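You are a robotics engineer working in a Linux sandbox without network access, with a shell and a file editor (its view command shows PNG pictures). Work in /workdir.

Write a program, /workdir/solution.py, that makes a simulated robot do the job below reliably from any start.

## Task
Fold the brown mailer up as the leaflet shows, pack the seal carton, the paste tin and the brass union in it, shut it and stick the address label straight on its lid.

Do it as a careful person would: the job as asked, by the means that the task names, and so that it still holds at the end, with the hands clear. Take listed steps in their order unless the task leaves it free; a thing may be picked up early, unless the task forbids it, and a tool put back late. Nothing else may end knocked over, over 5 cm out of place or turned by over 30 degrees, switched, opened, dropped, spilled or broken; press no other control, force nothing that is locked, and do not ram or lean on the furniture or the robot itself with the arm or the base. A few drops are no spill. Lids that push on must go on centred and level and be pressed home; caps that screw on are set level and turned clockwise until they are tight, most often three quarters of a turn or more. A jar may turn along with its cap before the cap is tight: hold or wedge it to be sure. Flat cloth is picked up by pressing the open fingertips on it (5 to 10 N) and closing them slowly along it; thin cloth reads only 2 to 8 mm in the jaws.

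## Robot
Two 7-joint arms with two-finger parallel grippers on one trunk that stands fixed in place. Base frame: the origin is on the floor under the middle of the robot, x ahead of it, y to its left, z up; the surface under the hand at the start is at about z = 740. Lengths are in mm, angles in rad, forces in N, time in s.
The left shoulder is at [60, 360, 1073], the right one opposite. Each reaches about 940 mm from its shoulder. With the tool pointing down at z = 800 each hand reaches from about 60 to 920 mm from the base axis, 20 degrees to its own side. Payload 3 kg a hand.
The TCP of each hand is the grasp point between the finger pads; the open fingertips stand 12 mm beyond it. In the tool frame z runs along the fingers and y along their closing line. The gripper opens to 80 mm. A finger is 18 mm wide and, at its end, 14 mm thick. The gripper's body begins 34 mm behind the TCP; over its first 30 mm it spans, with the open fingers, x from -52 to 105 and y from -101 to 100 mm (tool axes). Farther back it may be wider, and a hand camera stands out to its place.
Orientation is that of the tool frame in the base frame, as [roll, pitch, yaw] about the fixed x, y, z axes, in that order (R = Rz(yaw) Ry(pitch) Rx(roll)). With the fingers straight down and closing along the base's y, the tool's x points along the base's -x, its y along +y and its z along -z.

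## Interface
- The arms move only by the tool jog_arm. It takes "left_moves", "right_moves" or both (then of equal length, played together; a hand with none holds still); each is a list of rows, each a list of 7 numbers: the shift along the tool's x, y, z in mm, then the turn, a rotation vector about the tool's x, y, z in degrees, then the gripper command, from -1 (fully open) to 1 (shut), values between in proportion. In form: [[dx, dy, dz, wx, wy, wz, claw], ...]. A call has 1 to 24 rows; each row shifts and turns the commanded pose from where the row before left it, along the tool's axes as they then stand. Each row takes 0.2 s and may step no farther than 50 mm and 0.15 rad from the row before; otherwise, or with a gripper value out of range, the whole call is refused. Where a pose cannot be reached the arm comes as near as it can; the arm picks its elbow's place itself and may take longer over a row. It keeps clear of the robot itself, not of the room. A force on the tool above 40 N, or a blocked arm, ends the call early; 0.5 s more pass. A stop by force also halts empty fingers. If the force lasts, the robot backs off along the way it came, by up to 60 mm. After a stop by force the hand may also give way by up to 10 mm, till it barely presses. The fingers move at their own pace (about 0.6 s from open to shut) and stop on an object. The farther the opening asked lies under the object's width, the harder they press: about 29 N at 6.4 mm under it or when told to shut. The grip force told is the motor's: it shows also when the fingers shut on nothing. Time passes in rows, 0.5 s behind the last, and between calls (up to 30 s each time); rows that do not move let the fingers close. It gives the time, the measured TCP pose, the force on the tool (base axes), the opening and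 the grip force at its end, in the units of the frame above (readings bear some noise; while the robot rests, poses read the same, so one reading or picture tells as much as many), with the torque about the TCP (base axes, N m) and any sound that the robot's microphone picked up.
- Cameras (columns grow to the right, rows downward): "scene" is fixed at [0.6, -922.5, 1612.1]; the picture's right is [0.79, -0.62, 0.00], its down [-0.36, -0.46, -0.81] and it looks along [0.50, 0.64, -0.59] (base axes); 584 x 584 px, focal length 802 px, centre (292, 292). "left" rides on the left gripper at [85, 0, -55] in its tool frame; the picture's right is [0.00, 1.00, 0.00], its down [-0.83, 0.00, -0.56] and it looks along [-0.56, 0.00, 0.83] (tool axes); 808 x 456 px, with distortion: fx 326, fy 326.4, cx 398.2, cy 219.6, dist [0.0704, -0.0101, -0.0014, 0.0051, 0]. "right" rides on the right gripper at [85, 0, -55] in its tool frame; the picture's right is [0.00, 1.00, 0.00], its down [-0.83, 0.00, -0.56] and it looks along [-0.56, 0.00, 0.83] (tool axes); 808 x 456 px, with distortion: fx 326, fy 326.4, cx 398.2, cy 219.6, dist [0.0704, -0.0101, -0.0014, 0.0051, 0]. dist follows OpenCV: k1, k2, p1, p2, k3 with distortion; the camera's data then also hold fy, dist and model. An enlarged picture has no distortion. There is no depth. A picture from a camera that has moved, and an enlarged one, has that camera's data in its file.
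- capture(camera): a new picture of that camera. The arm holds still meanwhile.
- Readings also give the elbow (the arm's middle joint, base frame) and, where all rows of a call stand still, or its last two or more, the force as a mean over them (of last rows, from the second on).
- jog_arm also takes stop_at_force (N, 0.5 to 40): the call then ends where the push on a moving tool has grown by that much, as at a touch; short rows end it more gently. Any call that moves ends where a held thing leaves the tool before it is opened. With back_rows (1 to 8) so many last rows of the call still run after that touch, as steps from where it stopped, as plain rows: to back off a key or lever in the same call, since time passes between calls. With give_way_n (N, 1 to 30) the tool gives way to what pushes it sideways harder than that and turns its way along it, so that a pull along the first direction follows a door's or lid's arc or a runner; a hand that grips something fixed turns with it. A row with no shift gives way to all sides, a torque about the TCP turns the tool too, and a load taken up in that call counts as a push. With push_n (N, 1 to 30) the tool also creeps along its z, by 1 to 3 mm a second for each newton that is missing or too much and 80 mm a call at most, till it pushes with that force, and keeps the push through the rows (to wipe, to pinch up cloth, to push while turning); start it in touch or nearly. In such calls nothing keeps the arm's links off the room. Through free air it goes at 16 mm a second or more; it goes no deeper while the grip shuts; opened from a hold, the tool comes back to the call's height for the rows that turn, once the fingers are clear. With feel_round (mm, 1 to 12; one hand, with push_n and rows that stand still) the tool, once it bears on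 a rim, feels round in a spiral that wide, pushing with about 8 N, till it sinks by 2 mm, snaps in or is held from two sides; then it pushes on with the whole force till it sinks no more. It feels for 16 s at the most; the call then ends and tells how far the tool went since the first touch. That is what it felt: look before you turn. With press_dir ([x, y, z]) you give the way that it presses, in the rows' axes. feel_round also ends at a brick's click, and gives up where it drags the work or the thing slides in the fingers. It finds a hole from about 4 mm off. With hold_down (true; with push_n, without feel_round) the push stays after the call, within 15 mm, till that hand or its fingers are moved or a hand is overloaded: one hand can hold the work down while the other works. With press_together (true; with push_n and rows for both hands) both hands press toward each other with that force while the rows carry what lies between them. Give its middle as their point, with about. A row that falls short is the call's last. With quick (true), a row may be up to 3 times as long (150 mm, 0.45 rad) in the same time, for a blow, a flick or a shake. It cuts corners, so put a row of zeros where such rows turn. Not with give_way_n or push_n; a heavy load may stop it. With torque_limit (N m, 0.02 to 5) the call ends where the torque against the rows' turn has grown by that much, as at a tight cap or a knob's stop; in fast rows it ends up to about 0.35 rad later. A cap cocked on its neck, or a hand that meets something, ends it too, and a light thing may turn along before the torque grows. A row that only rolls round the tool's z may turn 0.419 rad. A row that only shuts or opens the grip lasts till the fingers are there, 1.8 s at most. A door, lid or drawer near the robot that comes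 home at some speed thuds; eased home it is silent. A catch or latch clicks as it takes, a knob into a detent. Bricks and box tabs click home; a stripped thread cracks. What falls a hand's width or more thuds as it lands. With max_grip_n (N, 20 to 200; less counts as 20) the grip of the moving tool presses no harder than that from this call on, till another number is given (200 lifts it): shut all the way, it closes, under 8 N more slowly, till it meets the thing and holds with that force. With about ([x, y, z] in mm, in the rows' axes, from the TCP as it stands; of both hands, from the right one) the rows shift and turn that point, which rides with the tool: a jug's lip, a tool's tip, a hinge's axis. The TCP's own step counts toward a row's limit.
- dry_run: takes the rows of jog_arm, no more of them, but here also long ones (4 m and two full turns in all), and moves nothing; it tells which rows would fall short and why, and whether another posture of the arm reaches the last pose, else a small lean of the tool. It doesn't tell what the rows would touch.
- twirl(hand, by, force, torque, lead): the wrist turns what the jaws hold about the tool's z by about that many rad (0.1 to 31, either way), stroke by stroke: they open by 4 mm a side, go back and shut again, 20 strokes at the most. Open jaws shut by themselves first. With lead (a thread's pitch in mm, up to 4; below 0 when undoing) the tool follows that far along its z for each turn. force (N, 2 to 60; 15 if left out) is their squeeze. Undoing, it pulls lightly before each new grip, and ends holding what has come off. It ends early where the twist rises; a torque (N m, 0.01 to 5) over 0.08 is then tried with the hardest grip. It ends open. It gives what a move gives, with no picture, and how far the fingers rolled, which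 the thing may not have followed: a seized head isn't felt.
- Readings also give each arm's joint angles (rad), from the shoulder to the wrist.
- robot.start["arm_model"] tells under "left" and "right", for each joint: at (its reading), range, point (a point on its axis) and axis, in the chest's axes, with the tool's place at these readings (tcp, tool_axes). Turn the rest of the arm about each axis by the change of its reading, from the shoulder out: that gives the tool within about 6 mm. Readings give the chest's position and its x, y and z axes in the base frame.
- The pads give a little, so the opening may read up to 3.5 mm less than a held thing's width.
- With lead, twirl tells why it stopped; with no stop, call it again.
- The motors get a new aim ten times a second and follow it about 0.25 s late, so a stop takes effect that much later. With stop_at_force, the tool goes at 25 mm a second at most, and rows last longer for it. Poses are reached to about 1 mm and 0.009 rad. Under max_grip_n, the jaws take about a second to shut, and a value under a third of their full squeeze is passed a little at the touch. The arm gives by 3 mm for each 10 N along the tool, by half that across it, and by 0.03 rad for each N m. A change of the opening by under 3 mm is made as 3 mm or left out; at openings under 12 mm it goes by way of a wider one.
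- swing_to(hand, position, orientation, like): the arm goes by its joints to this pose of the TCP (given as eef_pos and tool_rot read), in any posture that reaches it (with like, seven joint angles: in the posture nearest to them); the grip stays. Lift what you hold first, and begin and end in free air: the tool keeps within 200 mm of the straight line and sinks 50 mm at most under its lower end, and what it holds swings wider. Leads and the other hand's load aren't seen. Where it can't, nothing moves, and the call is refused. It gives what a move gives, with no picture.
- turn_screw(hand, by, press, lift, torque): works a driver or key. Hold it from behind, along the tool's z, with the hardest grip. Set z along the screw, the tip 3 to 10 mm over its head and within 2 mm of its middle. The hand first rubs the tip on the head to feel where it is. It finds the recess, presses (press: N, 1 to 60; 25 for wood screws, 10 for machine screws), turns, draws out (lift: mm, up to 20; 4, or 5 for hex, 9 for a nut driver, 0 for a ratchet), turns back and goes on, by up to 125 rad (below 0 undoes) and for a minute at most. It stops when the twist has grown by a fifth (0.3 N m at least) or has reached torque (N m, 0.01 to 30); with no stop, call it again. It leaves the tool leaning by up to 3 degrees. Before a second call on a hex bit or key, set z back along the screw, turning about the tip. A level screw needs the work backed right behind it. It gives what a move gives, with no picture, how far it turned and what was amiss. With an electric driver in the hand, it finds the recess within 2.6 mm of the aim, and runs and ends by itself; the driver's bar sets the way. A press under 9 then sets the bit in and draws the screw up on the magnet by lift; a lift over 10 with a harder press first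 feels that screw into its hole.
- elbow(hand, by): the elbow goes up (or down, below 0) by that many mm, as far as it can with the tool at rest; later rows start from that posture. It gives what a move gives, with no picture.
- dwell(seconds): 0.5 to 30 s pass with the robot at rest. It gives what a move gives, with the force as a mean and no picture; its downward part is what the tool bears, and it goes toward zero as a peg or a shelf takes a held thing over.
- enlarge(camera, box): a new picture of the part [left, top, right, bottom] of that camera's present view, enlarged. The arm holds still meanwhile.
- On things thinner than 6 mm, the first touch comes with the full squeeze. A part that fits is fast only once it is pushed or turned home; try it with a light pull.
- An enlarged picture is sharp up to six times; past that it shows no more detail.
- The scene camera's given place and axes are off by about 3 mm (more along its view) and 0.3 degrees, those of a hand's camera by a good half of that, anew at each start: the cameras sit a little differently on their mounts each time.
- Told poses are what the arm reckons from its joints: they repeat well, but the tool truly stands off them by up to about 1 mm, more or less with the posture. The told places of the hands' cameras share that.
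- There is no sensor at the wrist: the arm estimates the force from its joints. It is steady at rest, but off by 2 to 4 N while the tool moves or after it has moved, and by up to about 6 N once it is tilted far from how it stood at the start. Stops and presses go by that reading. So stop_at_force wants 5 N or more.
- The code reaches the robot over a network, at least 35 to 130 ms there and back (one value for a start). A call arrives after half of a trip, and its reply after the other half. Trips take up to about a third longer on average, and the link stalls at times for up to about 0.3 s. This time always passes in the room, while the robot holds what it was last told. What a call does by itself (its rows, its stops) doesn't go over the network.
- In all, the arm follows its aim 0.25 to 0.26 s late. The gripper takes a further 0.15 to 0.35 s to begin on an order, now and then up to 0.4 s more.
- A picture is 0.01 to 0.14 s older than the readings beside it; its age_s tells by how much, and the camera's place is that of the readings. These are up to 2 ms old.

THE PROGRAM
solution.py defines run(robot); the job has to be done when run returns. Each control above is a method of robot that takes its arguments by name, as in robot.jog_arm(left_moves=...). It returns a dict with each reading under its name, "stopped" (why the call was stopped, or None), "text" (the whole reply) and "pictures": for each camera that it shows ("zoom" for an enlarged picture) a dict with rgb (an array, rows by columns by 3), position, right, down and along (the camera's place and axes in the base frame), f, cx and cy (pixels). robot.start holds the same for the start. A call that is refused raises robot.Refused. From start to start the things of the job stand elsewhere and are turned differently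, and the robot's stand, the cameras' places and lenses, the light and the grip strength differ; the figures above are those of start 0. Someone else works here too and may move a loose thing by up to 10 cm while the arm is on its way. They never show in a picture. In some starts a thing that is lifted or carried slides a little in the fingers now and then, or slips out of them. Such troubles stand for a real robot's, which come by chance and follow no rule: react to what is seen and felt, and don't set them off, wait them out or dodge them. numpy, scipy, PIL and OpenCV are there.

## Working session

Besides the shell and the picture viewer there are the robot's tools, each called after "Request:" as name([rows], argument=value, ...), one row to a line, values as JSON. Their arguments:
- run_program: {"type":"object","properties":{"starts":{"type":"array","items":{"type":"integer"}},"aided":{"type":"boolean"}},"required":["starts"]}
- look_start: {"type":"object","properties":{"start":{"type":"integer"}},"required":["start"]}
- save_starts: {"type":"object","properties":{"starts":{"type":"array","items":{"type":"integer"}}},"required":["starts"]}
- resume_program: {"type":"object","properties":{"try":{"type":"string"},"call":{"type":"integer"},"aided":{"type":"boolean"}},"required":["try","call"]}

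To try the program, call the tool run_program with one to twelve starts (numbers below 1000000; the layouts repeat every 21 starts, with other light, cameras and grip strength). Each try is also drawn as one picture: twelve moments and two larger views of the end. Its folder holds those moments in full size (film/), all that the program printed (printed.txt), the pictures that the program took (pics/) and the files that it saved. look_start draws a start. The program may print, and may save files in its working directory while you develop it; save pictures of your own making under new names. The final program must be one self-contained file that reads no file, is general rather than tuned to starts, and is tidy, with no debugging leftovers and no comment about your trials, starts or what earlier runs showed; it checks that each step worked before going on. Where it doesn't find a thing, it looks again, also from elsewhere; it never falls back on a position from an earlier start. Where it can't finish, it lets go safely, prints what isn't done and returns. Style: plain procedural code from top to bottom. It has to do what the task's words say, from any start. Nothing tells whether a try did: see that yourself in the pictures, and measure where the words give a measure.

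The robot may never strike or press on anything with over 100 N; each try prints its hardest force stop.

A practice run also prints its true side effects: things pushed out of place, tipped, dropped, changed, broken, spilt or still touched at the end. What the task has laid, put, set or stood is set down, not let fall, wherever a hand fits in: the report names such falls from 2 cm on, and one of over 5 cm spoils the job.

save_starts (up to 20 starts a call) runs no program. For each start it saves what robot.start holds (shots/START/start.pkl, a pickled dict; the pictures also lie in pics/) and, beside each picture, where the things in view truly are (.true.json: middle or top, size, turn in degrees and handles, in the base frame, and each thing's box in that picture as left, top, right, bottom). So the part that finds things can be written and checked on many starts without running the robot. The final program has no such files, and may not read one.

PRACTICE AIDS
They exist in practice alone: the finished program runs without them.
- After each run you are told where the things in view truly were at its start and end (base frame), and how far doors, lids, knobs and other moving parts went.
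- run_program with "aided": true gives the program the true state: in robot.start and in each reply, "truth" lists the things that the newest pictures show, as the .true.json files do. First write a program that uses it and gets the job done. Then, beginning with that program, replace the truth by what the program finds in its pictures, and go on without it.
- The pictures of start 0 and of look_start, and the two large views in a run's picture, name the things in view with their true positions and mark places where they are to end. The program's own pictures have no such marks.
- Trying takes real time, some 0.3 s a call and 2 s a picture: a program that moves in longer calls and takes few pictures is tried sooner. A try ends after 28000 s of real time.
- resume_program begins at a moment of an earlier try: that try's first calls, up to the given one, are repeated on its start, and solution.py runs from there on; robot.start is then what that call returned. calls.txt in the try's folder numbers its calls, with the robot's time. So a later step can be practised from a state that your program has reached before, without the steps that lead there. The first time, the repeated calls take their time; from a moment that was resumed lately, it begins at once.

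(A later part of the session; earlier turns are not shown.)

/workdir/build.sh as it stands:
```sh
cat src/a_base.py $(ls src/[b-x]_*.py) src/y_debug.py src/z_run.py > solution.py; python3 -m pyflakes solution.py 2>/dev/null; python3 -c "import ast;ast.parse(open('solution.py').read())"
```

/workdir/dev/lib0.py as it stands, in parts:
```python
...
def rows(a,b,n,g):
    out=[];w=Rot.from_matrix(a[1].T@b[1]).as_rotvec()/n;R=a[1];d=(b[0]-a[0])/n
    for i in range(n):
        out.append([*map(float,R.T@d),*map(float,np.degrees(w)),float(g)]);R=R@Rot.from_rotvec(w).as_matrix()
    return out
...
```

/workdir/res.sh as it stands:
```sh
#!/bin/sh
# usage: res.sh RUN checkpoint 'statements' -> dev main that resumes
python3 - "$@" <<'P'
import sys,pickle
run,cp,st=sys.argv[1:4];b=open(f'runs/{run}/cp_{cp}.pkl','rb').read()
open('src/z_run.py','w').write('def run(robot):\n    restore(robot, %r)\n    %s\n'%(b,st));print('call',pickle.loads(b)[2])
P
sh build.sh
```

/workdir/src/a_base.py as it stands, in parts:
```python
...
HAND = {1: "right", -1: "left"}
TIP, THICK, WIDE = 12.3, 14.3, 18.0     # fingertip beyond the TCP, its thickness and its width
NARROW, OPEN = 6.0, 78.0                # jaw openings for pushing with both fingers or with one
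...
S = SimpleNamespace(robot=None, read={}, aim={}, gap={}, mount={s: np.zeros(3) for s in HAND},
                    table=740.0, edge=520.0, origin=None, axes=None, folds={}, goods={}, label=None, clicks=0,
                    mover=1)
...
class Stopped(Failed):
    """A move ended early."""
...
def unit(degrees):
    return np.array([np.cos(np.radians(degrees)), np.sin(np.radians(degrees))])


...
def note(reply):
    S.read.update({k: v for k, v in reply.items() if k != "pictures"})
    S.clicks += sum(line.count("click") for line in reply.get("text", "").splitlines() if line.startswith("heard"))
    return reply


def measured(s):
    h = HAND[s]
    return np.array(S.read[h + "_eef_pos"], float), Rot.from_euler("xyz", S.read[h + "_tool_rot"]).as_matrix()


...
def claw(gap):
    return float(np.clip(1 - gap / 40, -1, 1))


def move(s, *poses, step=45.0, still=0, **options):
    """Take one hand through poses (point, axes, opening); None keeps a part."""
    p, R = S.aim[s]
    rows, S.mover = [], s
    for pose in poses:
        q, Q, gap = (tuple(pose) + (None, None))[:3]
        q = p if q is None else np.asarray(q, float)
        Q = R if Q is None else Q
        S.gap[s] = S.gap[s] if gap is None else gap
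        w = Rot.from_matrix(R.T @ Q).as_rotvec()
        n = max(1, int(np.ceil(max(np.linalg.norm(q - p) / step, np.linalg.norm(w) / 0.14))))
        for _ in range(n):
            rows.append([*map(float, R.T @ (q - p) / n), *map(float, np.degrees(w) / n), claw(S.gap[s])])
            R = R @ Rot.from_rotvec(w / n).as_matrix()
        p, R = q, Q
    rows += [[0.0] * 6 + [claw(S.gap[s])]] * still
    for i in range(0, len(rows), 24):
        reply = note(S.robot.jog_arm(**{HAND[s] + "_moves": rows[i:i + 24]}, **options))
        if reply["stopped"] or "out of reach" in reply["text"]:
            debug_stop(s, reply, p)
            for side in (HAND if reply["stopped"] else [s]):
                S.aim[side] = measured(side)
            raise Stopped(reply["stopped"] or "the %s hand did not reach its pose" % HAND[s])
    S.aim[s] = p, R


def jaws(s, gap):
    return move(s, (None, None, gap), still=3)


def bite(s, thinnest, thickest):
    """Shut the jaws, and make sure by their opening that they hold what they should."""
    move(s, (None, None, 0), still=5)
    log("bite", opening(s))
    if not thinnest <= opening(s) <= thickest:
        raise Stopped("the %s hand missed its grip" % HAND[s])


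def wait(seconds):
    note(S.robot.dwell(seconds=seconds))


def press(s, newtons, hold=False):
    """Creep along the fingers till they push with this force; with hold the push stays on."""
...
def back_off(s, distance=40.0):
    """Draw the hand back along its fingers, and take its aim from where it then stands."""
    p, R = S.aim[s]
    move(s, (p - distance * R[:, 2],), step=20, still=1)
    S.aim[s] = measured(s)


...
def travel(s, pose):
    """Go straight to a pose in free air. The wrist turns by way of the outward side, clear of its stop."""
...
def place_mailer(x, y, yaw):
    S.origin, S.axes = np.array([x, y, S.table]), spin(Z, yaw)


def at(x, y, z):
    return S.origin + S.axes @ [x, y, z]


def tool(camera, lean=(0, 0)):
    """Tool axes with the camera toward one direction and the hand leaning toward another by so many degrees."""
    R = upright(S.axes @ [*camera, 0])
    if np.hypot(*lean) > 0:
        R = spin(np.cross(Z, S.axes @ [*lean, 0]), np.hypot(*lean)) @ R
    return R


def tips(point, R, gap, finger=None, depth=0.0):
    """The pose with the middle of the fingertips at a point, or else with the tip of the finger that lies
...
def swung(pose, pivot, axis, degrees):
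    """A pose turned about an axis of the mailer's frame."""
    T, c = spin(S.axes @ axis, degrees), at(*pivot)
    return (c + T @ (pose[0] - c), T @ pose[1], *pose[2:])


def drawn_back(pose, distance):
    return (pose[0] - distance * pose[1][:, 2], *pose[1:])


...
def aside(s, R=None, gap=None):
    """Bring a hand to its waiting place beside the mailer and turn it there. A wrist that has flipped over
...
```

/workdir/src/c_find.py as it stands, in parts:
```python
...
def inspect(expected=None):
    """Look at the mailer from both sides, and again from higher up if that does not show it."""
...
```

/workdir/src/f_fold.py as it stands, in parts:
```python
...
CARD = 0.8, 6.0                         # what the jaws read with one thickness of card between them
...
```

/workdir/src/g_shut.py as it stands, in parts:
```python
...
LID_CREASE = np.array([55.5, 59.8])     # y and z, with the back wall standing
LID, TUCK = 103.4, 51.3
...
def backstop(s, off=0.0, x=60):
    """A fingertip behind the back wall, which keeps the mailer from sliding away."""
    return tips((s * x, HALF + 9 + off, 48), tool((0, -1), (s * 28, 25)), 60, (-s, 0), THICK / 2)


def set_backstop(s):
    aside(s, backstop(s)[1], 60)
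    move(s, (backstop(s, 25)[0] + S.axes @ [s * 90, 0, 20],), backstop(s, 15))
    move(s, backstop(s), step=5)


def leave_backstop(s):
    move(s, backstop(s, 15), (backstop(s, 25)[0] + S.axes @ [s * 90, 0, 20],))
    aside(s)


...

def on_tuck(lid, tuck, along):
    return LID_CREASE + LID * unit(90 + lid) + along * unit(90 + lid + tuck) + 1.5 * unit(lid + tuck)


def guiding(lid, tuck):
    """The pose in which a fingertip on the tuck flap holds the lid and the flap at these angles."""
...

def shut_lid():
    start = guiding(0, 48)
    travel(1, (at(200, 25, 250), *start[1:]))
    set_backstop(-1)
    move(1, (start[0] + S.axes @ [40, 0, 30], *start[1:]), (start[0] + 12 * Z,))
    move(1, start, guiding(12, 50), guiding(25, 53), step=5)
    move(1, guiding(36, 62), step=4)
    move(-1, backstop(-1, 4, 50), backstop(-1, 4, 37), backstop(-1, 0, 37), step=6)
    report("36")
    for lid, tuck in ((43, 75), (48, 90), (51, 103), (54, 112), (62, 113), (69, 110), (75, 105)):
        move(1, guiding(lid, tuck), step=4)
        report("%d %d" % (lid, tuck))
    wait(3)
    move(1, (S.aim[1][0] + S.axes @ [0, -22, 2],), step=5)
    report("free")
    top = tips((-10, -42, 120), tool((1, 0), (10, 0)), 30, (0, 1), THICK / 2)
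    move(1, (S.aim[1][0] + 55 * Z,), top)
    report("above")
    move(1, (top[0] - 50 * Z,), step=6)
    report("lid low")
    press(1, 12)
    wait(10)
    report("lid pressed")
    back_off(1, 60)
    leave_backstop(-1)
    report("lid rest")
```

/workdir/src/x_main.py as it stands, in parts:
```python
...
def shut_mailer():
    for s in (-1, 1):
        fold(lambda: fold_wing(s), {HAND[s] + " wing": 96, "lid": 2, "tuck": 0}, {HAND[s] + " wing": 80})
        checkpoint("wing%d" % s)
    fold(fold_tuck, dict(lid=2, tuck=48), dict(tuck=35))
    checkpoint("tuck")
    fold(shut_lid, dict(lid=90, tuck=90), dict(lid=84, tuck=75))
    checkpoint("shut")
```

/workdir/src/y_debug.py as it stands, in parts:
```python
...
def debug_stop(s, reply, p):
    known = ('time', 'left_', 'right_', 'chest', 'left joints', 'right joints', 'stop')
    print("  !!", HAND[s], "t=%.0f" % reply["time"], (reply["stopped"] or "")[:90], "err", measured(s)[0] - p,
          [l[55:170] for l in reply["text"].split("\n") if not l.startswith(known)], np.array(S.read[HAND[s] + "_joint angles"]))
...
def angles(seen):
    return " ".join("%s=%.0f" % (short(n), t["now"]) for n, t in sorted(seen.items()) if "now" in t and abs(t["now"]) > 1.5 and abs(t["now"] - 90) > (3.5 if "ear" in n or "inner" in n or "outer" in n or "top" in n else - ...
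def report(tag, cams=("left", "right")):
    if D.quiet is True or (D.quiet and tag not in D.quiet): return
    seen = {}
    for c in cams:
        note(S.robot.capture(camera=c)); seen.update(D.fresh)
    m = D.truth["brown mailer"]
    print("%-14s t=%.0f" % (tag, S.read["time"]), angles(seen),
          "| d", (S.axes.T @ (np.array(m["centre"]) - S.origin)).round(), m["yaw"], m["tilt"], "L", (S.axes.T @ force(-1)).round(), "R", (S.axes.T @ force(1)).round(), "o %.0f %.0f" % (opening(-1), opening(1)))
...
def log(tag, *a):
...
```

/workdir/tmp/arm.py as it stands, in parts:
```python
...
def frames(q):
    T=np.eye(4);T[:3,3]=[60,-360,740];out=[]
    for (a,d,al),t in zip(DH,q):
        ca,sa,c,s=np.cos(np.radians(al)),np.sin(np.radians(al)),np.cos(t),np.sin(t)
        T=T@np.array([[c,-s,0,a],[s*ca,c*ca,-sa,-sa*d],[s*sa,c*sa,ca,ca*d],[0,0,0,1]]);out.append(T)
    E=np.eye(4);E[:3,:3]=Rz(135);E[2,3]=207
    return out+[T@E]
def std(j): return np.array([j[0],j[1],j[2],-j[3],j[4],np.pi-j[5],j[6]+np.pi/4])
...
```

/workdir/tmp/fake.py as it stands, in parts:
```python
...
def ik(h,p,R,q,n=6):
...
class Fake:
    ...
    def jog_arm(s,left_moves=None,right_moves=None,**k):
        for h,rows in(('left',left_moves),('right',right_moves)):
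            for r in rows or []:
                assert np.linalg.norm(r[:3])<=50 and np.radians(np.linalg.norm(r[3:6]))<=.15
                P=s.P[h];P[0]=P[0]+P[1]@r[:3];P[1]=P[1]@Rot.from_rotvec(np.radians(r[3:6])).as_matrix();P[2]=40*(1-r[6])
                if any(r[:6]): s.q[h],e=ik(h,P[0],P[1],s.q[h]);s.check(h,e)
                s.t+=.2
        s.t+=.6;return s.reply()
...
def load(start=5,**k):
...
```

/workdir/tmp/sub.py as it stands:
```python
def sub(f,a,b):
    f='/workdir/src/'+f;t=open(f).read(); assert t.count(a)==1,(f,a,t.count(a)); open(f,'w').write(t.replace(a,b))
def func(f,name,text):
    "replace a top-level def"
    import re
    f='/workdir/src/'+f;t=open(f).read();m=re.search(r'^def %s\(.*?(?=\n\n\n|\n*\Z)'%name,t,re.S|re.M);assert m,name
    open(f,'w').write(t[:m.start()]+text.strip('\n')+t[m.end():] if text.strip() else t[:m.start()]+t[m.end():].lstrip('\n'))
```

```bash
cd /workdir; head -16 runs/067_start15/printed.txt | cut -c1-200; awk '$1>1134 && $1<1170' runs/067_start15/joints.txt | cut -c1-130
```

```text
  mailer t=896 [561. 147. -91.] err [ 0.3 -2.2 -0.1] 0.92 lid=1/-0
  grip t=914 brass union 46 45.6
  mailer t=934 [562. 148. -91.] err [ 1.  -0.8  0.2] 0.99 lid=0/-0
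  packed t=934 {'brass union': 22} {'brass union': -29}
  grip t=952 paste tin 49 48.2
  mailer t=971 [562. 146. -91.] err [ 1.1 -1.7  0.1] 0.99 lid=-0/1
  paste tin t=971 [571. 112.   1.] err [ 4.1 -5.3  0. ] 0.80
  brass union t=971 [531. 124.  87.] err [ 0.5 -5.9 -0.5] 0.59
  packed t=971 {'brass union': 23, 'paste tin': 34} {'brass union': -30, 'paste tin': 10}
  grip t=986 seal carton 40 38.9
  mailer t=1007 [562. 146. -91.] err [ 0.6 -1.6  0.1] 0.99 lid=0/1
  paste tin t=1007 [571. 112.  15.] err [ 4.3 -5.   0. ] 0.76
  brass union t=1007 [531. 124.  87.] err [ 0.4 -5.9 -0.6] 0.56
  packed t=1007 {'seal carton': -35, 'brass union': 23, 'paste tin': 34} {'seal carton': -7, 'brass union': -30, 'paste tin': 10}
== packed: call 604 t=1016 v46
  bite t=1027 9.5
1135.4 [ 0.2  0.  -0.1  2.2  0.   0.9 -1.5] [ 0.6  0.3 -0.   1.9  0.   0.9 -1.1] [ 0.1 -1.2 -1.6] [ 1.7 -0.8  0.2]
1136.2 [ 0.2  0.  -0.1  2.2  0.   0.9 -1.5] [ 0.6  0.3 -0.   1.9  0.   0.9 -1.1] [ 0.1 -1.2 -1.6] [ 1.7 -0.6  0.2]
1137.7 [ 0.2  0.  -0.1  2.2  0.   0.9 -1.5] [ 0.5  0.3 -0.1  2.2  0.   0.6 -1.2] [-0.6 -1.4 -1.9] [1.  0.2 1.9]
1138.5 [ 0.2  0.  -0.1  2.2  0.   0.9 -1.5] [ 0.5  0.3 -0.1  2.2  0.   0.6 -1.2] [-0.5 -1.2 -2. ] [1.4 0.  1.3]
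1142.2 [-0.1  0.5 -0.2  1.9  0.4  1.4 -0.5] [ 0.5  0.3 -0.1  2.2  0.   0.6 -1.2] [-0.8 -1.  -1.3] [0.9 0.1 1.6]
1144.3 [ 0.1  0.8 -0.   1.6  0.6  1.2 -0.3] [ 0.5  0.3 -0.1  2.2  0.   0.6 -1.2] [-2.  -0.5 -0.5] [0.4 0.3 0.9]
1145.7 [ 0.1  0.8 -0.1  1.7  0.6  1.2 -0.3] [ 0.5  0.3 -0.1  2.2  0.   0.6 -1.2] [-0.8 -0.5 -0.8] [1.3 0.3 1.6]
1148.3 [ 0.1  0.8 -0.1  1.7  0.6  1.2 -0.3] [ 0.5  0.6  0.2  1.6  0.3  0.7 -1.1] [-2.   0.3 -1. ] [0.5 0.3 2.8]
1149.8 [ 0.1  0.8 -0.1  1.7  0.6  1.2 -0.3] [ 0.5  0.7  0.2  1.6  0.3  0.7 -1.1] [-2.   0.4 -1. ] [ 1.1 -0.5  3. ]
1152.7 [ 0.1  0.8 -0.1  1.7  0.6  1.2 -0.3] [ 0.5  0.7  0.2  1.6  0.3  0.7 -1.1] [-1.5  0.3 -1. ] [ 0.1 -0.5  1.4]
1155.1 [ 0.1  0.8 -0.1  1.7  0.6  1.2 -0.3] [ 1.1  0.7 -0.4  2.   0.2 -0.3 -1. ] [ 0.6  0.2 -1. ] [-2.4  1.1  2.5]
1157.0 [ 0.1  0.8 -0.1  1.7  0.6  1.2 -0.3] [ 1.6  1.1 -1.   2.   0.1 -0.6 -0.4] [ 0.4 -0.3 -1.3] [-1.1  0.5  2.9]
1157.8 [ 0.1  0.8 -0.1  1.7  0.6  1.2 -0.3] [ 1.6  1.1 -1.   2.   0.1 -0.6 -0.4] [-0.2 -0.3 -1.2] [-1.1  0.2  3.3]
1158.7 [ 0.1  0.8 -0.1  1.7  0.6  1.2 -0.3] [ 1.6  1.1 -1.   2.   0.  -0.6 -0.4] [-0.2 -0.2 -1.1] [-1.5  1.5  2.9]
1160.2 [ 0.1  0.8 -0.1  1.7  0.6  1.2 -0.3] [ 1.6  1.1 -1.   2.   0.  -0.6 -0.4] [-0.5 -0.2 -1.2] [-1.4  1.4  2.9]
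1161.8 [ 0.1  0.7 -0.1  1.6  0.5  1.3 -0.3] [ 1.7  1.1 -1.   2.   0.  -0.6 -0.4] [-0.8 -1.5 -1.1] [0.1 0.2 3.9]
1162.7 [ 0.1  0.7 -0.1  1.6  0.5  1.4 -0.3] [ 1.7  1.1 -1.   2.   0.  -0.6 -0.4] [-0.9 -0.8 -1.7] [-0.1  0.3  3.6]
1164.3 [-0.1  0.5 -0.2  1.9  0.4  1.4 -0.5] [ 1.7  1.1 -1.   2.   0.  -0.6 -0.4] [-0.6 -0.9 -1.3] [-0.2 -0.1  4.2]
1165.2 [-0.1  0.5 -0.2  1.9  0.4  1.4 -0.5] [ 1.7  1.1 -1.   2.   0.  -0.6 -0.4] [-0.7 -0.7 -1.7] [-0.1  1.1  4.1]
1166.0 [-0.1  0.5 -0.2  1.9  0.4  1.4 -0.5] [ 1.7  1.1 -1.   2.   0.  -0.6 -0.4] [-0.8 -0.5 -1.6] [0.  1.2 3.3]
1166.8 [-0.1  0.5 -0.2  1.9  0.4  1.4 -0.5] [ 1.7  1.1 -1.   2.   0.  -0.6 -0.4] [-0.8 -0.6 -1.4] [0.  1.4 3.3]
1167.7 [-0.1  0.5 -0.2  1.9  0.4  1.4 -0.5] [ 1.7  1.1 -1.   2.   0.  -0.6 -0.4] [-0.7 -0.4 -1.5] [-0.1  1.5  3.3]
1168.6 [-0.1  0.5 -0.2  1.9  0.4  1.4 -0.5] [ 1.7  1.1 -1.   2.   0.  -0.6 -0.4] [-0.6 -0.3 -1.5] [-0.1  1.3  3.3]
```

View /workdir/runs/067_start15/film.png

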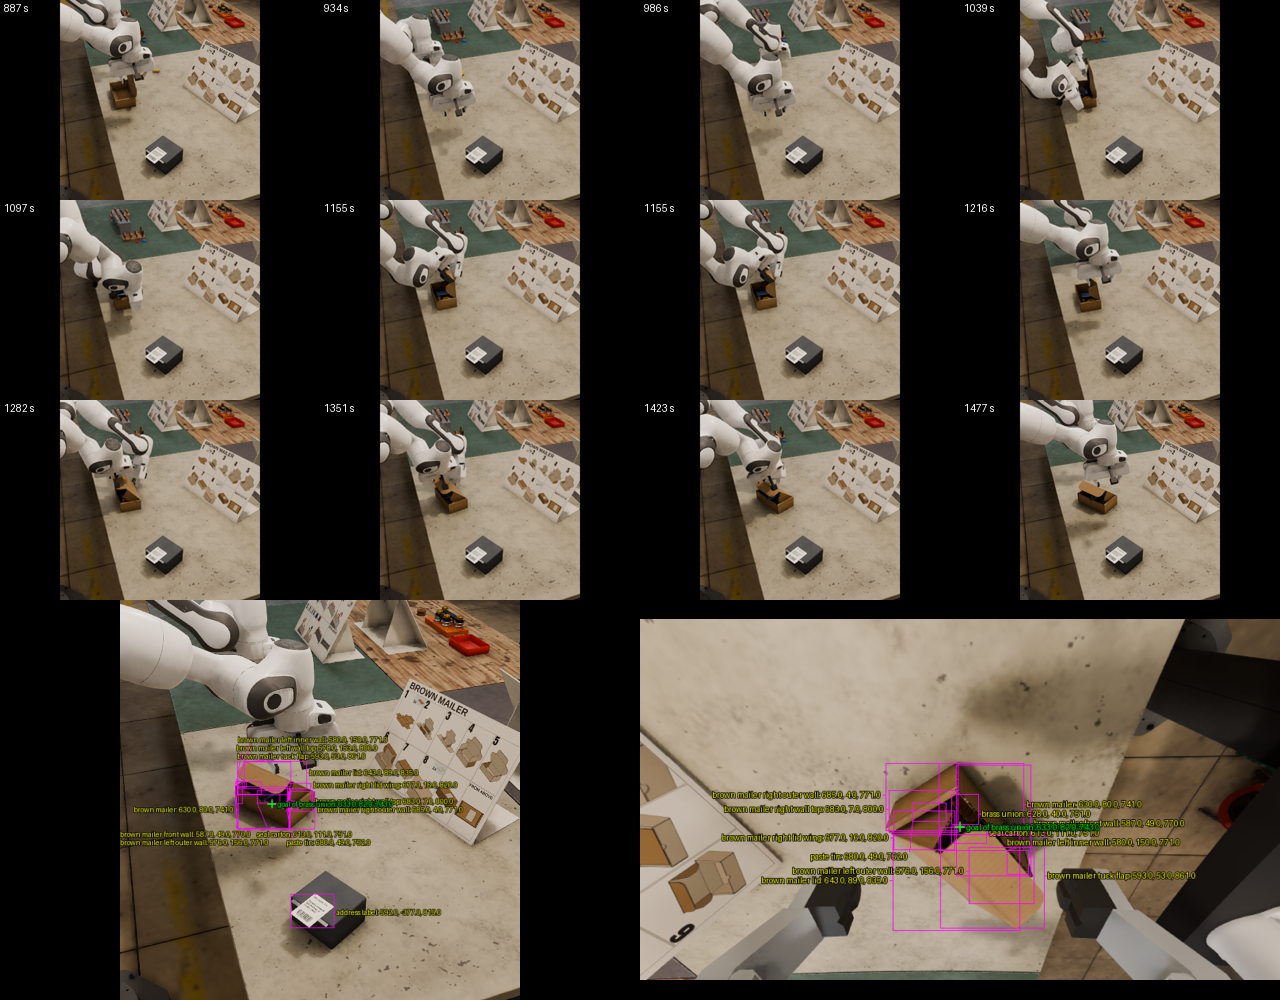

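```bash
cd /workdir/runs; cat 048_start5/printed.txt | cut -c1-220; ls 048_start5 | head; cd ../tmp; cat > t8.py <<'P'
from fake import *
import arm
g,rb=load(5);globals().update({k:v for k,v in g.items() if not k.startswith('__') and k not in('mailer','ik')})
def user(q): return np.array([q[0],q[1],q[2],-q[3],q[4],np.pi-q[5],q[6]-np.pi/4])
for ox,oy in ((560,150),(590,150)):
  place_mailer(ox,oy,-90)
  crease=(-5,53.5,163.7)
  for lean in (25,40):
    held=lambda a:swung((at(*crease)+36*Z,tool((1,0),(lean,0)),0),crease,X,a)
    for name,q0 in (('up',[0.5,0.7,0.2,1.6,0.3,0.7,-1.1]),('out',[-0.2,0.9,1.0,1.6,-0.5,0.7,-1.1]),('in',[1.0,0.9,-0.6,1.6,0.8,0.7,-1.1])):
        q=std(q0);out=[]
        for a in range(0,101,5):
            q,e=arm.ik('right',*held(a)[:2],q,pull=0)
            if a in(0,50,85,100): out.append('%d %s e%.0f el%s'%(a,user(q)[[2,4,5]].round(1),e,(arm.frames(q)[3][:3,3]/10).round().astype(int)))
        print(ox,lean,name,*out)
P
python3 t8.py
```

```text
pose [560.6 151.9] -92.1
36             t=702 b=91 f=90 Lwing=95 lid=33 Rwing=98 tuck flap=70 | d [-1. -1.  1.] -92.0 0 L [ 1.  1. -0.] R [1. 1. 4.] o 60 30 q3 -0.4 0.6
43 75          t=704 b=91 f=90 Lwing=95 lid=40 Rwing=98 tuck flap=78 | d [-1. -1.  1.] -93.0 0 L [1. 1. 0.] R [ 4. -0.  2.] o 60 30 q3 -0.4 0.4
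48 90          t=706 b=91 f=90 Lwing=95 lid=45 Rwing=98 tuck flap=91 | d [-0. -1.  1.] -93.0 0 L [1. 3. 0.] R [ 3. -3.  4.] o 60 29 q3 -0.4 0.1
51 103         t=708 b=91 f=90 Lwing=95 lid=48 Rwing=98 tuck flap=101 | d [-0. -1.  1.] -93.0 0 L [1. 3. 0.] R [ 2. -1.  5.] o 60 29 q3 -0.4 -0.1
54 112         t=709 b=91 f=90 Lwing=95 lid=50 Rwing=98 tuck flap=110 | d [-0. -1.  1.] -93.0 0 L [1. 3. 0.] R [ 1. -3.  5.] o 60 29 q3 -0.4 -0.2
62 113         t=711 b=91 f=90 Lwing=95 lid=59 Rwing=98 tuck flap=114 | d [-0. -1.  1.] -93.0 0 L [ 1.  3. -0.] R [ 2. -5.  5.] o 60 29 q3 -0.4 -0.3
69 110         t=712 b=91 f=90 Lwing=95 lid=66 Rwing=98 tuck flap=110 | d [-0. -1.  1.] -93.0 0 L [ 1.  3. -0.] R [-1. -3.  4.] o 60 29 q3 -0.4 -0.3
75 105         t=714 b=91 f=90 Lwing=95 lid=72 Rwing=98 tuck flap=108 | d [-0. -1.  1.] -93.0 0 L [1. 3. 0.] R [ 1. -2.  2.] o 60 29 q3 -0.4 -0.3
free           t=719 b=91 f=90 Lwing=95 lid=72 Rwing=98 tuck flap=103 | d [ 0. -2.  1.] -92.0 0 L [ 0. -1.  0.] R [0. 2. 1.] o 60 30 q3 -0.4 -0.3
above          t=722 b=91 f=90 Lwing=95 lid=72 Rwing=98 tuck flap=103 | d [ 0. -2.  1.] -92.0 0 L [ 2.  0. -0.] R [ 2. -0. -1.] o 60 30 q3 -0.4 0.2
lid low        t=724 b=91 f=90 Lwing=95 lid=85 Rwing=98 tuck flap=94 | d [ 0. -2.  1.] -92.0 0 L [1. 0. 0.] R [ 2.  1. -0.] o 60 30 q3 -0.4 0.2
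lid pressed    t=737 b=91 f=89 Lwing=95 lid=92 Rwing=98 tuck flap=88 | d [-1. -2.  1.] -92.0 0 L [0. 1. 0.] R [ 7. -2. 11.] o 60 30 q3 -0.4 0.2
lid rest       t=743 f=89 Lwing=95 lid=92 Rwing=98 tuck flap=88 | d [-1. -2.  1.] -92.0 0 L [-0. -0.  0.] R [ 1.  1. -1.] o 60 30 q3 -0.5 0.2
pose [558.8 153. ] -92.4
calls.txt
film
film.png
joints.txt
pics
printed.txt
solution.py
560 25 up 0 [0.2 0.3 0.7] e0 el[ 28 -22 127] 50 [-0.5  0.2 -0.4] e0 el[ 18 -12 126] 85 [-1.3  0.4 -0.6] e0 el[  5  -4 100] 100 [-1.2  1.1 -0.6] e34 el[ 7 -4 99]
560 25 out 0 [ 0.9 -0.4  0.7] e0 el[ 34 -29 123] 50 [-0.2 -2.2  0.1] e0 el[ 23 -18 128] 85 [-0.1 -2.6  0.9] e0 el[ 21 -16 128] 100 [-0.1 -2.6  1.3] e0 el[ 21 -13 125]
560 25 in 0 [-0.4  0.8  0.8] e0 el[ 22 -15 126] 50 [ 0.2  0.9 -0.5] e0 el[ 23 -15 126] 85 [-1.3  0.4 -0.6] e0 el[  5  -4 100] 100 [-1.2  1.1 -0.6] e34 el[ 7 -4 99]
560 40 up 0 [0.5 0.6 0.5] e0 el[ 29 -25 127] 50 [ 0.6  0.2 -0.6] e9 el[ 31 -23 124] 85 [-1.3  0.3 -0.6] e89 el[  8  -4 101] 100 [-1.3  0.7 -0.6] e91 el[  9  -4 100]
560 40 out 0 [ 1.  -0.4  0.5] e0 el[ 36 -33 121] 50 [-0.1 -0.2 -0.6] e7 el[ 25 -17 126] 85 [-1.3  0.3 -0.6] e89 el[  8  -4 101] 100 [-1.3  0.7 -0.6] e91 el[  9  -4 100]
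560 40 in 0 [-0.2  1.1  0.7] e0 el[ 24 -18 128] 50 [-0.4  2.7  0.3] e0 el[ 19 -14 128] 85 [-1.4  2.9  0.6] e36 el[  0  -5 101] 100 [-1.3  2.9  0.7] e112 el[  0  -5 100]
590 25 up 0 [0.2 0.3 0.7] e0 el[ 29 -21 125] 50 [-0.4  0.2 -0.3] e0 el[ 20 -12 125] 85 [-1.3  0.4 -0.6] e0 el[  8  -4 100] 100 [-1.2  1.1 -0.6] e40 el[11 -5 99]
590 25 out 0 [ 0.9 -0.4  0.8] e0 el[ 35 -28 121] 50 [-0.2 -2.2  0. ] e0 el[ 25 -18 127] 85 [-0.1 -2.6  0.9] e0 el[ 23 -16 127] 100 [-0.1 -2.7  1.2] e0 el[ 23 -13 124]
590 25 in 0 [-0.4  0.8  0.9] e0 el[ 24 -15 124] 50 [ 0.1  0.9 -0.5] e0 el[ 24 -15 125] 85 [-1.3  0.4 -0.6] e0 el[  8  -4 100] 100 [-1.2  1.1 -0.6] e40 el[11 -5 99]
590 40 up 0 [0.4 0.5 0.6] e0 el[ 30 -24 125] 50 [ 0.7  0.4 -0.6] e0 el[ 33 -25 122] 85 [-1.4  0.3 -0.6] e89 el[ 11  -4 101] 100 [-1.3  0.7 -0.6] e98 el[ 12  -5 100]
590 40 out 0 [ 1.  -0.4  0.5] e0 el[ 36 -32 119] 50 [-0.1 -0.3 -0.6] e0 el[ 26 -17 125] 85 [-1.4  0.3 -0.6] e89 el[ 11  -4 101] 100 [-1.3  0.7 -0.6] e98 el[ 12  -5 100]
590 40 in 0 [-0.2  1.1  0.8] e0 el[ 25 -17 126] 50 [-0.3  2.6  0.2] e0 el[ 21 -14 127] 85 [-1.4  2.9  0.6] e42 el[  3  -4 101] 100 [-1.3  2.9  0.7] e114 el[  3  -4 102]
```

```bash
cd /workdir/tmp; sed -i 's/for ox,oy in ((560,150),(590,150))/for ox,oy in ((560,150),)/; s/for lean in (25,40)/for lean in (8,0,-10)/' t8.py; python3 t8.py; python3 - <<'P'
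from sub import *
func('a_base.py','move','''
def move(s, *poses, step=45.0, still=0, **options):
    """Take one hand through poses (point, axes, opening); None keeps a part."""
    p, R = S.aim[s]
    rows, S.mover = [], s
    for pose in poses:
        q, Q, gap = (tuple(pose) + (None, None))[:3]
        q = p if q is None else np.asarray(q, float)
        Q = R if Q is None else Q
        S.gap[s] = S.gap[s] if gap is None else gap
        w = Rot.from_matrix(R.T @ Q).as_rotvec()
        n = max(1, int(np.ceil(max(np.linalg.norm(q - p) / step, np.linalg.norm(w) / 0.14))))
        for _ in range(n):
            rows.append([*map(float, R.T @ (q - p) / n), *map(float, np.degrees(w) / n), claw(S.gap[s])])
            R = R @ Rot.from_rotvec(w / n).as_matrix()
        p, R = q, Q
    rows += [[0.0] * 6 + [claw(S.gap[s])]] * still
    for i in range(0, len(rows), 24):
        reply = note(S.robot.jog_arm(**{HAND[s] + "_moves": rows[i:i + 24]}, **options))
        if reply["stopped"] or "out of reach" in reply["text"]:
            debug_stop(s, reply, p)
            for side in (HAND if reply["stopped"] else [s]):
                S.aim[side] = measured(side)
            raise Stopped(reply["stopped"] or "the %s hand did not reach its pose" % HAND[s])
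    S.aim[s] = p, R
''')
func('g_shut.py','fold_tuck','''
def on_tuck(lid, tuck, along, off=1.5):
    """The y and z of a point of the tuck flap, or off its outer face, with the lid and the flap at these angles."""
    return LID_CREASE + LID * unit(90 + lid) + along * unit(90 + lid + tuck) + off * unit(lid + tuck)


def fold_tuck():
    """Take the tuck flap by its faces and roll it forward."""
    lid = max(S.folds["lid"], 0)
    crease, present = (-5, *on_tuck(lid, 0, 0, 0)), lid + S.folds["tuck"]

    def held(angle, gap=0.0):
        return swung((at(*crease) + 36 * Z, tool((1, 0)), gap), crease, X, angle)

    aside(1, tool((1, 0)), 60)
    set_backstop(-1)
    move(1, (at(200, 45, 260),), drawn_back(held(0, 60), 60), drawn_back(held(present, 60), 45))
    move(1, held(present, 60), step=12)
    bite(1, *CARD)
    with suppress(Stopped):
        move(1, *[held(a) for a in np.arange(present, lid + 88, 4)])
    wait(6)
    report("tuck")
    move(1, *[held(lid + a) for a in range(72, 47, -8)])
    jaws(1, 30)
    back_off(1, 45)
    move(1, (S.aim[1][0] + 50 * Z,), (at(200, 25, 250), tool((1, 0))))
    leave_backstop(-1)
    report("tuck rest")
''')
t=open('/workdir/src/g_shut.py').read()
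a='''def on_tuck(lid, tuck, along):
    return LID_CREASE + LID * unit(90 + lid) + along * unit(90 + lid + tuck) + 1.5 * unit(lid + tuck)


'''
assert a in t; open('/workdir/src/g_shut.py','w').write(t.replace(a,''))
func('g_shut.py','guiding','''
def guiding(lid, tuck, off=1.5):
    """The pose in which a fingertip on the tuck flap holds the lid and the flap at these angles."""
    y, z = on_tuck(lid, tuck, 23, off)
    z += THICK * max(0, np.tan(np.radians(90 - min(lid + tuck, 90))))
    lean = np.interp(lid + tuck, [90, 160], [32, 5]), np.interp(lid + tuck, [110, 170], [0, -27])
    return tips((-41, y, z + 3), tool((1, 0), lean), 30, (0, 1), THICK)
''')
func('g_shut.py','shut_lid','''
def shut_lid():
    """Lead the tuck flap in behind the front wall with one fingertip, then press the lid down."""
    present = np.array([S.folds["lid"], S.folds["tuck"]])
    way = np.maximum(present, [(12, 0), (25, 53), (36, 62), (43, 75), (48, 90), (51, 103), (54, 112), (62, 113),
                               (69, 110), (75, 105)])
    above = guiding(*present, 15)
    travel(1, (at(200, 25, 250), *above[1:]))
    set_backstop(-1)
    move(1, (above[0] + S.axes @ [40, 0, 30],), above)
    move(1, guiding(*present), *[guiding(*angles) for angles in way[:3]], step=4)
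    move(-1, backstop(-1, 4, 50), backstop(-1, 4, 37), backstop(-1, 0, 37), step=6)
    report("36")
    for lid, tuck in way[3:]:
        move(1, guiding(lid, tuck), step=4)
        report("%d %d" % (lid, tuck))
    wait(3)
    move(1, (S.aim[1][0] + S.axes @ [0, -22, 2],), step=5)
    report("free")
    top = tips((-10, -42, 120), tool((1, 0), (10, 0)), 30, (0, 1), THICK / 2)
    move(1, (S.aim[1][0] + 55 * Z,), top)
    move(1, (top[0] - 50 * Z,), step=6)
    report("lid low")
    press(1, 12)
    wait(10)
    report("lid pressed")
    back_off(1, 60)
    leave_backstop(-1)
    report("lid rest")
''')
sub('x_main.py','dict(tuck=35)','dict(tuck=33)')
P
cd ..; ./res.sh 067_start15 tuck 'D.quiet=False; shut_lid(); inspect(dict(lid=90,tuck=90)); checkpoint("shut")'
```

```text
560 8 up 0 [0.1 0.1 1. ] e0 el[ 27 -18 125] 50 [-0.9 -0.7  0.1] e0 el[ 13 -10 126] 85 [-1.5 -0.6 -0.1] e6 el[  1  -4 102] 100 [-1.4 -1.2  0.3] e0 el[  1  -4 101]
560 8 out 0 [ 0.7 -0.5  1. ] e0 el[ 32 -24 123] 50 [ 0.2 -1.6  0.5] e0 el[ 25 -21 129] 85 [ 0.1 -2.2  1.1] e0 el[ 23 -16 127] 100 [ 0.  -2.3  1.4] e0 el[ 22 -13 123]
560 8 in 0 [-0.6  0.6  1.1] e0 el[ 22 -13 124] 50 [-1.   0.5  0. ] e0 el[  9  -6 121] 85 [-1.4  0.2 -0.1] e28 el[  1  -4 101] 100 [-1.4 -1.2  0.3] e0 el[  1  -4 101]
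560 0 up 0 [ 0.  -0.   1.1] e0 el[ 27 -17 123] 50 [-0.7 -0.9  0.3] e0 el[ 15 -12 127] 85 [-1.2 -1.3  0.4] e0 el[  4  -4 114] 100 [-1.2 -1.2  0.6] e0 el[  3  -4 108]
560 0 out 0 [ 0.7 -0.6  1.2] e0 el[ 32 -22 121] 50 [ 0.3 -1.5  0.7] e0 el[ 25 -20 129] 85 [ 0.1 -2.1  1.2] e0 el[ 22 -15 126] 100 [ 0.  -2.2  1.5] e0 el[ 22 -12 122]
560 0 in 0 [-0.6  0.5  1.2] e0 el[ 23 -12 122] 50 [-1.1  0.3  0.2] e0 el[  7  -6 119] 85 [-1.4 -0.1  0.1] e1 el[  0  -4 101] 100 [-1.4 -0.8  0.4] e0 el[  1  -4 101]
560 -10 up 0 [-0.  -0.1  1.4] e0 el[ 27 -14 119] 50 [-0.5 -0.9  0.6] e0 el[ 16 -12 127] 85 [-0.9 -1.3  0.8] e0 el[  9  -6 119] 100 [-0.9 -1.3  1. ] e0 el[  8  -4 114]
560 -10 out 0 [ 0.6 -0.6  1.5] e0 el[ 31 -18 118] 50 [ 0.3 -1.4  1. ] e0 el[ 25 -18 127] 85 [ 0.1 -1.9  1.3] e0 el[ 22 -13 124] 100 [ 0.  -2.   1.5] e0 el[ 22 -10 120]
560 -10 in 0 [-0.6  0.4  1.4] e0 el[ 24 -11 118] 50 [-1.1  0.1  0.5] e0 el[  7  -5 118] 85 [-1.4  0.1  0.4] e0 el[  0  -4 101] 100 [-1.4 -0.5  0.6] e0 el[  1  -4 101]
call 760
```

Request:
resume_program(try="067_start15", call=760, aided=true)

```text
start 15: the program ran to its end; ended at 1339 s after 61 calls; force stops 0; side effects: none; picture: runs/068_start15/film.png
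truly, at the start (base frame, mm): brown mailer middle [652.0, -99.0, 741.0], turned -1.0 degrees; seal carton middle [858.0, 158.0, 748.0], turned 73.0 degrees; brown mailer inside top [652.0, -95.0, 743.0], turned -1.0 degrees; paste tin middle [510.0, 237.0, 748.0], turned 138.0 degrees; brass union middle [712.0, 218.0, 748.0], turned 166.0 degrees; address label middle [592.0, -377.0, 815.0], turned -62.0 degrees; label feeder middle [632.0, -355.0, 777.0], turned -62.0 degrees; brown mailer front wall middle [650.0, -181.0, 741.0], turned to 0.0 degrees (shut 90.0, open 0.0); brown mailer left front ear middle [537.0, -177.0, 741.0], turned to -0.0 degrees (shut 90.0, open 0.0); brown mailer tuck flap middle [658.0, 142.0, 741.0], turned to -0.0 degrees (shut 90.0, open 0.0); brown mailer left outer wall middle [529.0, -96.0, 741.0], turned to -0.0 degrees (shut 90.0, open 0.0); brown mailer left lid wing middle [553.0, 68.0, 741.0], turned to 0.0 degrees (shut 90.0, open 0.0); brown mailer left wall top middle [497.0, -95.0, 741.0], turned to 0.0 degrees (shut 90.0, open 0.0); brown mailer lid middle [656.0, 64.0, 741.0], turned to -0.0 degrees (shut 90.0, open 0.0); brown mailer right front ear middle [763.0, -183.0, 741.0], turned to -0.0 degrees (shut 90.0, open 0.0); brown mailer left inner wall middle [465.0, -94.0, 741.0], turned to 0.0 degrees (shut 90.0, open 0.0)
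truly, at the end (base frame, mm): brown mailer middle [619.0, 84.0, 741.0], turned -71.0 degrees; seal carton middle [610.0, 116.0, 751.0], turned -165.0 degrees; brown mailer inside top [623.0, 85.0, 743.0], turned -71.0 degrees; paste tin middle [658.0, 55.0, 751.0], turned 156.0 degrees; brass union middle [623.0, 61.0, 751.0], turned -83.0 degrees; address label middle [592.0, -377.0, 815.0], turned -62.0 degrees; brown mailer right lid wing middle [655.0, 12.0, 836.0], turned to 96.1 degrees (shut 90.0, open 0.0); brown mailer tuck flap middle [600.0, 77.0, 893.0], turned to 57.9 degrees (shut 90.0, open 0.0); brown mailer right wall top middle [648.0, -2.0, 800.0], turned to 89.8 degrees (shut 90.0, open 0.0); brown mailer left lid wing middle [604.0, 162.0, 836.0], turned to 97.7 degrees (shut 90.0, open 0.0); brown mailer lid middle [648.0, 93.0, 845.0], turned to 28.8 degrees (shut 90.0, open 0.0); brown mailer right outer wall middle [649.0, -5.0, 771.0], turned to 89.5 degrees (shut 90.0, open 0.0); brown mailer left wall top middle [591.0, 169.0, 800.0], turned to 89.9 degrees (shut 90.0, open 0.0); brown mailer left outer wall middle [589.0, 172.0, 771.0], turned to 89.5 degrees (shut 90.0, open 0.0); brown mailer left inner wall middle [592.0, 165.0, 771.0], turned to 89.4 degrees (shut 90.0, open 0.0); brown mailer front wall middle [569.0, 67.0, 770.0], turned to 90.6 degrees (shut 90.0, open 0.0)
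truly, parts that move: brown mailer front wall turns from 90 (shut) to 0 (open) degrees: 0 at the start, 0 to 91.3 on the way, 90.6 at the end; brown mailer left front ear turns from 90 (shut) to 0 (open) degrees: -0 at the start, -0 to 89.7 on the way, 89.5 at the end; brown mailer tuck flap turns from 90 (shut) to 0 (open) degrees: -0 at the start, -0 to 103.4 on the way, 57.9 at the end; brown mailer left outer wall turns from 90 (shut) to 0 (open) degrees: -0 at the start, -0 to 89.7 on the way, 89.5 at the end; brown mailer left lid wing turns from 90 (shut) to 0 (open) degrees: 0 at the start, 0 to 165.3 on the way, 97.7 at the end; brown mailer left wall top turns from 90 (shut) to 0 (open) degrees: 0 at the start, 0 to 91.1 on the way, 89.9 at the end; brown mailer lid turns from 90 (shut) to 0 (open) degrees: -0 at the start, -0.2 to 65.1 on the way, 28.8 at the end; brown mailer right front ear turns from 90 (shut) to 0 (open) degrees: -0 at the start, -0 to 90 on the way, 89.5 at the end
36             t=1284 b=91 f=90 Lwing=98 lid=36 Rwing=96 tuck flap=55 | d [-3.  1.  1.] -92.0 0 L [-2.  1. -1.] R [-1. -2.  4.] o 60 30
43 75          t=1286 b=91 f=90 Lwing=98 lid=43 Rwing=96 tuck flap=59 | d [-2. -0.  1.] -93.0 0 L [-0.  2. -2.] R [ 0. -4.  8.] o 60 29
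48 90          t=1288 b=91 f=90 Lwing=98 lid=48 Rwing=96 tuck flap=74 | d [-2. -0.  1.] -94.0 0 L [-0.  3. -2.] R [ 2. -6.  9.] o 60 29
51 103         t=1290 b=91 f=90 Lwing=98 lid=50 Rwing=96 tuck flap=88 | d [-2. -0.  1.] -93.0 0 L [-0.  3. -2.] R [ 2. -6.  8.] o 60 29
54 112         t=1291 b=91 f=90 Lwing=98 lid=53 Rwing=96 tuck flap=99 | d [-2. -0.  1.] -93.0 0 L [-1.  3. -2.] R [-0. -4.  7.] o 60 29
62 113         t=1293 b=91 f=90 Lwing=98 lid=60 Rwing=96 tuck flap=103 | d [-2. -0.  1.] -93.0 0 L [-1.  2. -1.] R [-3. -4.  7.] o 60 29
69 110         t=1295 b=91 f=90 Lwing=98 lid=60 Rwing=96 tuck flap=103 | d [-2. -0.  1.] -93.0 0 L [-0.  2. -1.] R [-2. -3. 13.] o 60 30
75 105         t=1296 b=91 f=91 Lwing=98 lid=60 Rwing=96 tuck flap=103 | d [-2. -0.  1.] -93.0 0 L [-1.  2. -1.] R [-1. -3. 11.] o 60 30
free           t=1302 b=91 f=91 Lwing=98 lid=63 Rwing=96 tuck flap=80 | d [-1. -1.  1.] -92.0 0 L [-1. -1. -1.] R [-2.  2.  4.] o 60 30
lid low        t=1306 b=89 f=91 Lwing=98 lid=65 Rwing=96 tuck flap=87 | d [ 9.  2. 23.] -80.0 24 L [ -7.  22. -12.] R [ 10. -18.  28.] o 58 29
lid pressed    t=1319 b=89 f=91 Lwing=98 lid=58 Rwing=96 tuck flap=90 | d [11. -1. 21.] -79.0 22 L [-6. 10. -6.] R [  5. -10.  16.] o 58 29
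lid rest       t=1325 b=89 f=91 Lwing=98 lid=27 Rwing=96 tuck flap=60 | d [16. 13.  2.] -79.0 0 L [ 1. -2. -1.] R [-1. -1. -0.] o 60 30
  mailer t=1337 [621.  82. -72.] err [ 1.9 -2.1 -0.6] 0.88 lid=29/29 tuck flap=58/58
== shut: call 821 t=1339 v58
```

```bash
cd /workdir; cd tmp; python3 - <<'P'
from sub import *
sub('g_shut.py','swung((at(*crease) + 36 * Z, tool((1, 0)), gap)','swung((at(*crease) + 36 * Z, tool((1, 0), (-8, 0)), gap)')
sub('g_shut.py','on_tuck(lid, tuck, 23, off)','on_tuck(lid, tuck, 25, off)')
func('g_shut.py','shut_lid','''
def tuck_in():
    """Lead the tuck flap in behind the front wall with one fingertip. A millimetre changes the flap's angle by
    degrees, so what the arm gives under the load is made up for at each step."""
    present = np.array([S.folds["lid"], S.folds["tuck"]])
    way = np.maximum(present, [(12, 0), (25, 53), (36, 62), (43, 75), (47, 90), (49, 103), (51, 113), (56, 117),
                               (63, 116), (69, 111), (74, 106)])
    above = guiding(*present, 15)
    travel(1, (at(200, 25, 250), *above[1:]))
    set_backstop(-1)
    move(1, (above[0] + S.axes @ [40, 0, 30],), above)
    move(1, guiding(*present), *[guiding(*angles) for angles in way[:3]], step=4)
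    move(-1, backstop(-1, 4, 50), backstop(-1, 4, 37), backstop(-1, 0, 37), step=6)
    report("36")
    for lid, tuck in way[3:]:
        point, R, _ = guiding(lid, tuck)
        give = np.clip(S.aim[1][0] - measured(1)[0], -4, 4)
        move(1, (point + give, R), step=4)
        log("give", S.axes.T @ give)
        report("%d %d" % (lid, tuck))
    move(1, (S.aim[1][0] + S.axes @ [0, -24, 4],), step=5)
    report("free")
    move(1, (S.aim[1][0] + 60 * Z,))
    leave_backstop(-1)


def press_lid():
    y, z = LID_CREASE + 94 * unit(90 + S.folds["lid"])
    above, low = [tips((0, *point), tool((1, 0), (12, 0)), NARROW) for point in ((y, z + 25), (-38, 68))]
    aside(-1)
    travel(1, (above[0] + 60 * Z, *above[1:]))
    move(1, above)
    move(1, low, step=5, stop_at_force=12)
    report("lid low")
    press(1, 12)
    wait(10)
    report("lid pressed")
    back_off(1, 60)
    report("lid rest")


def shut_lid():
    if S.folds["lid"] < 60 or S.folds["tuck"] < 85:
        tuck_in()
        inspect(dict(lid=73, tuck=103))
    if S.folds["lid"] >= 60 and S.folds["tuck"] >= 85:
        press_lid()
''')
P
cd ..; ./res.sh 067_start15 wing1 'D.quiet=False; fold(fold_tuck, dict(lid=2, tuck=48), dict(tuck=33)); checkpoint("tuck"); shut_lid(); inspect(dict(lid=90,tuck=90)); checkpoint("shut")'
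```

```text
call 670
```

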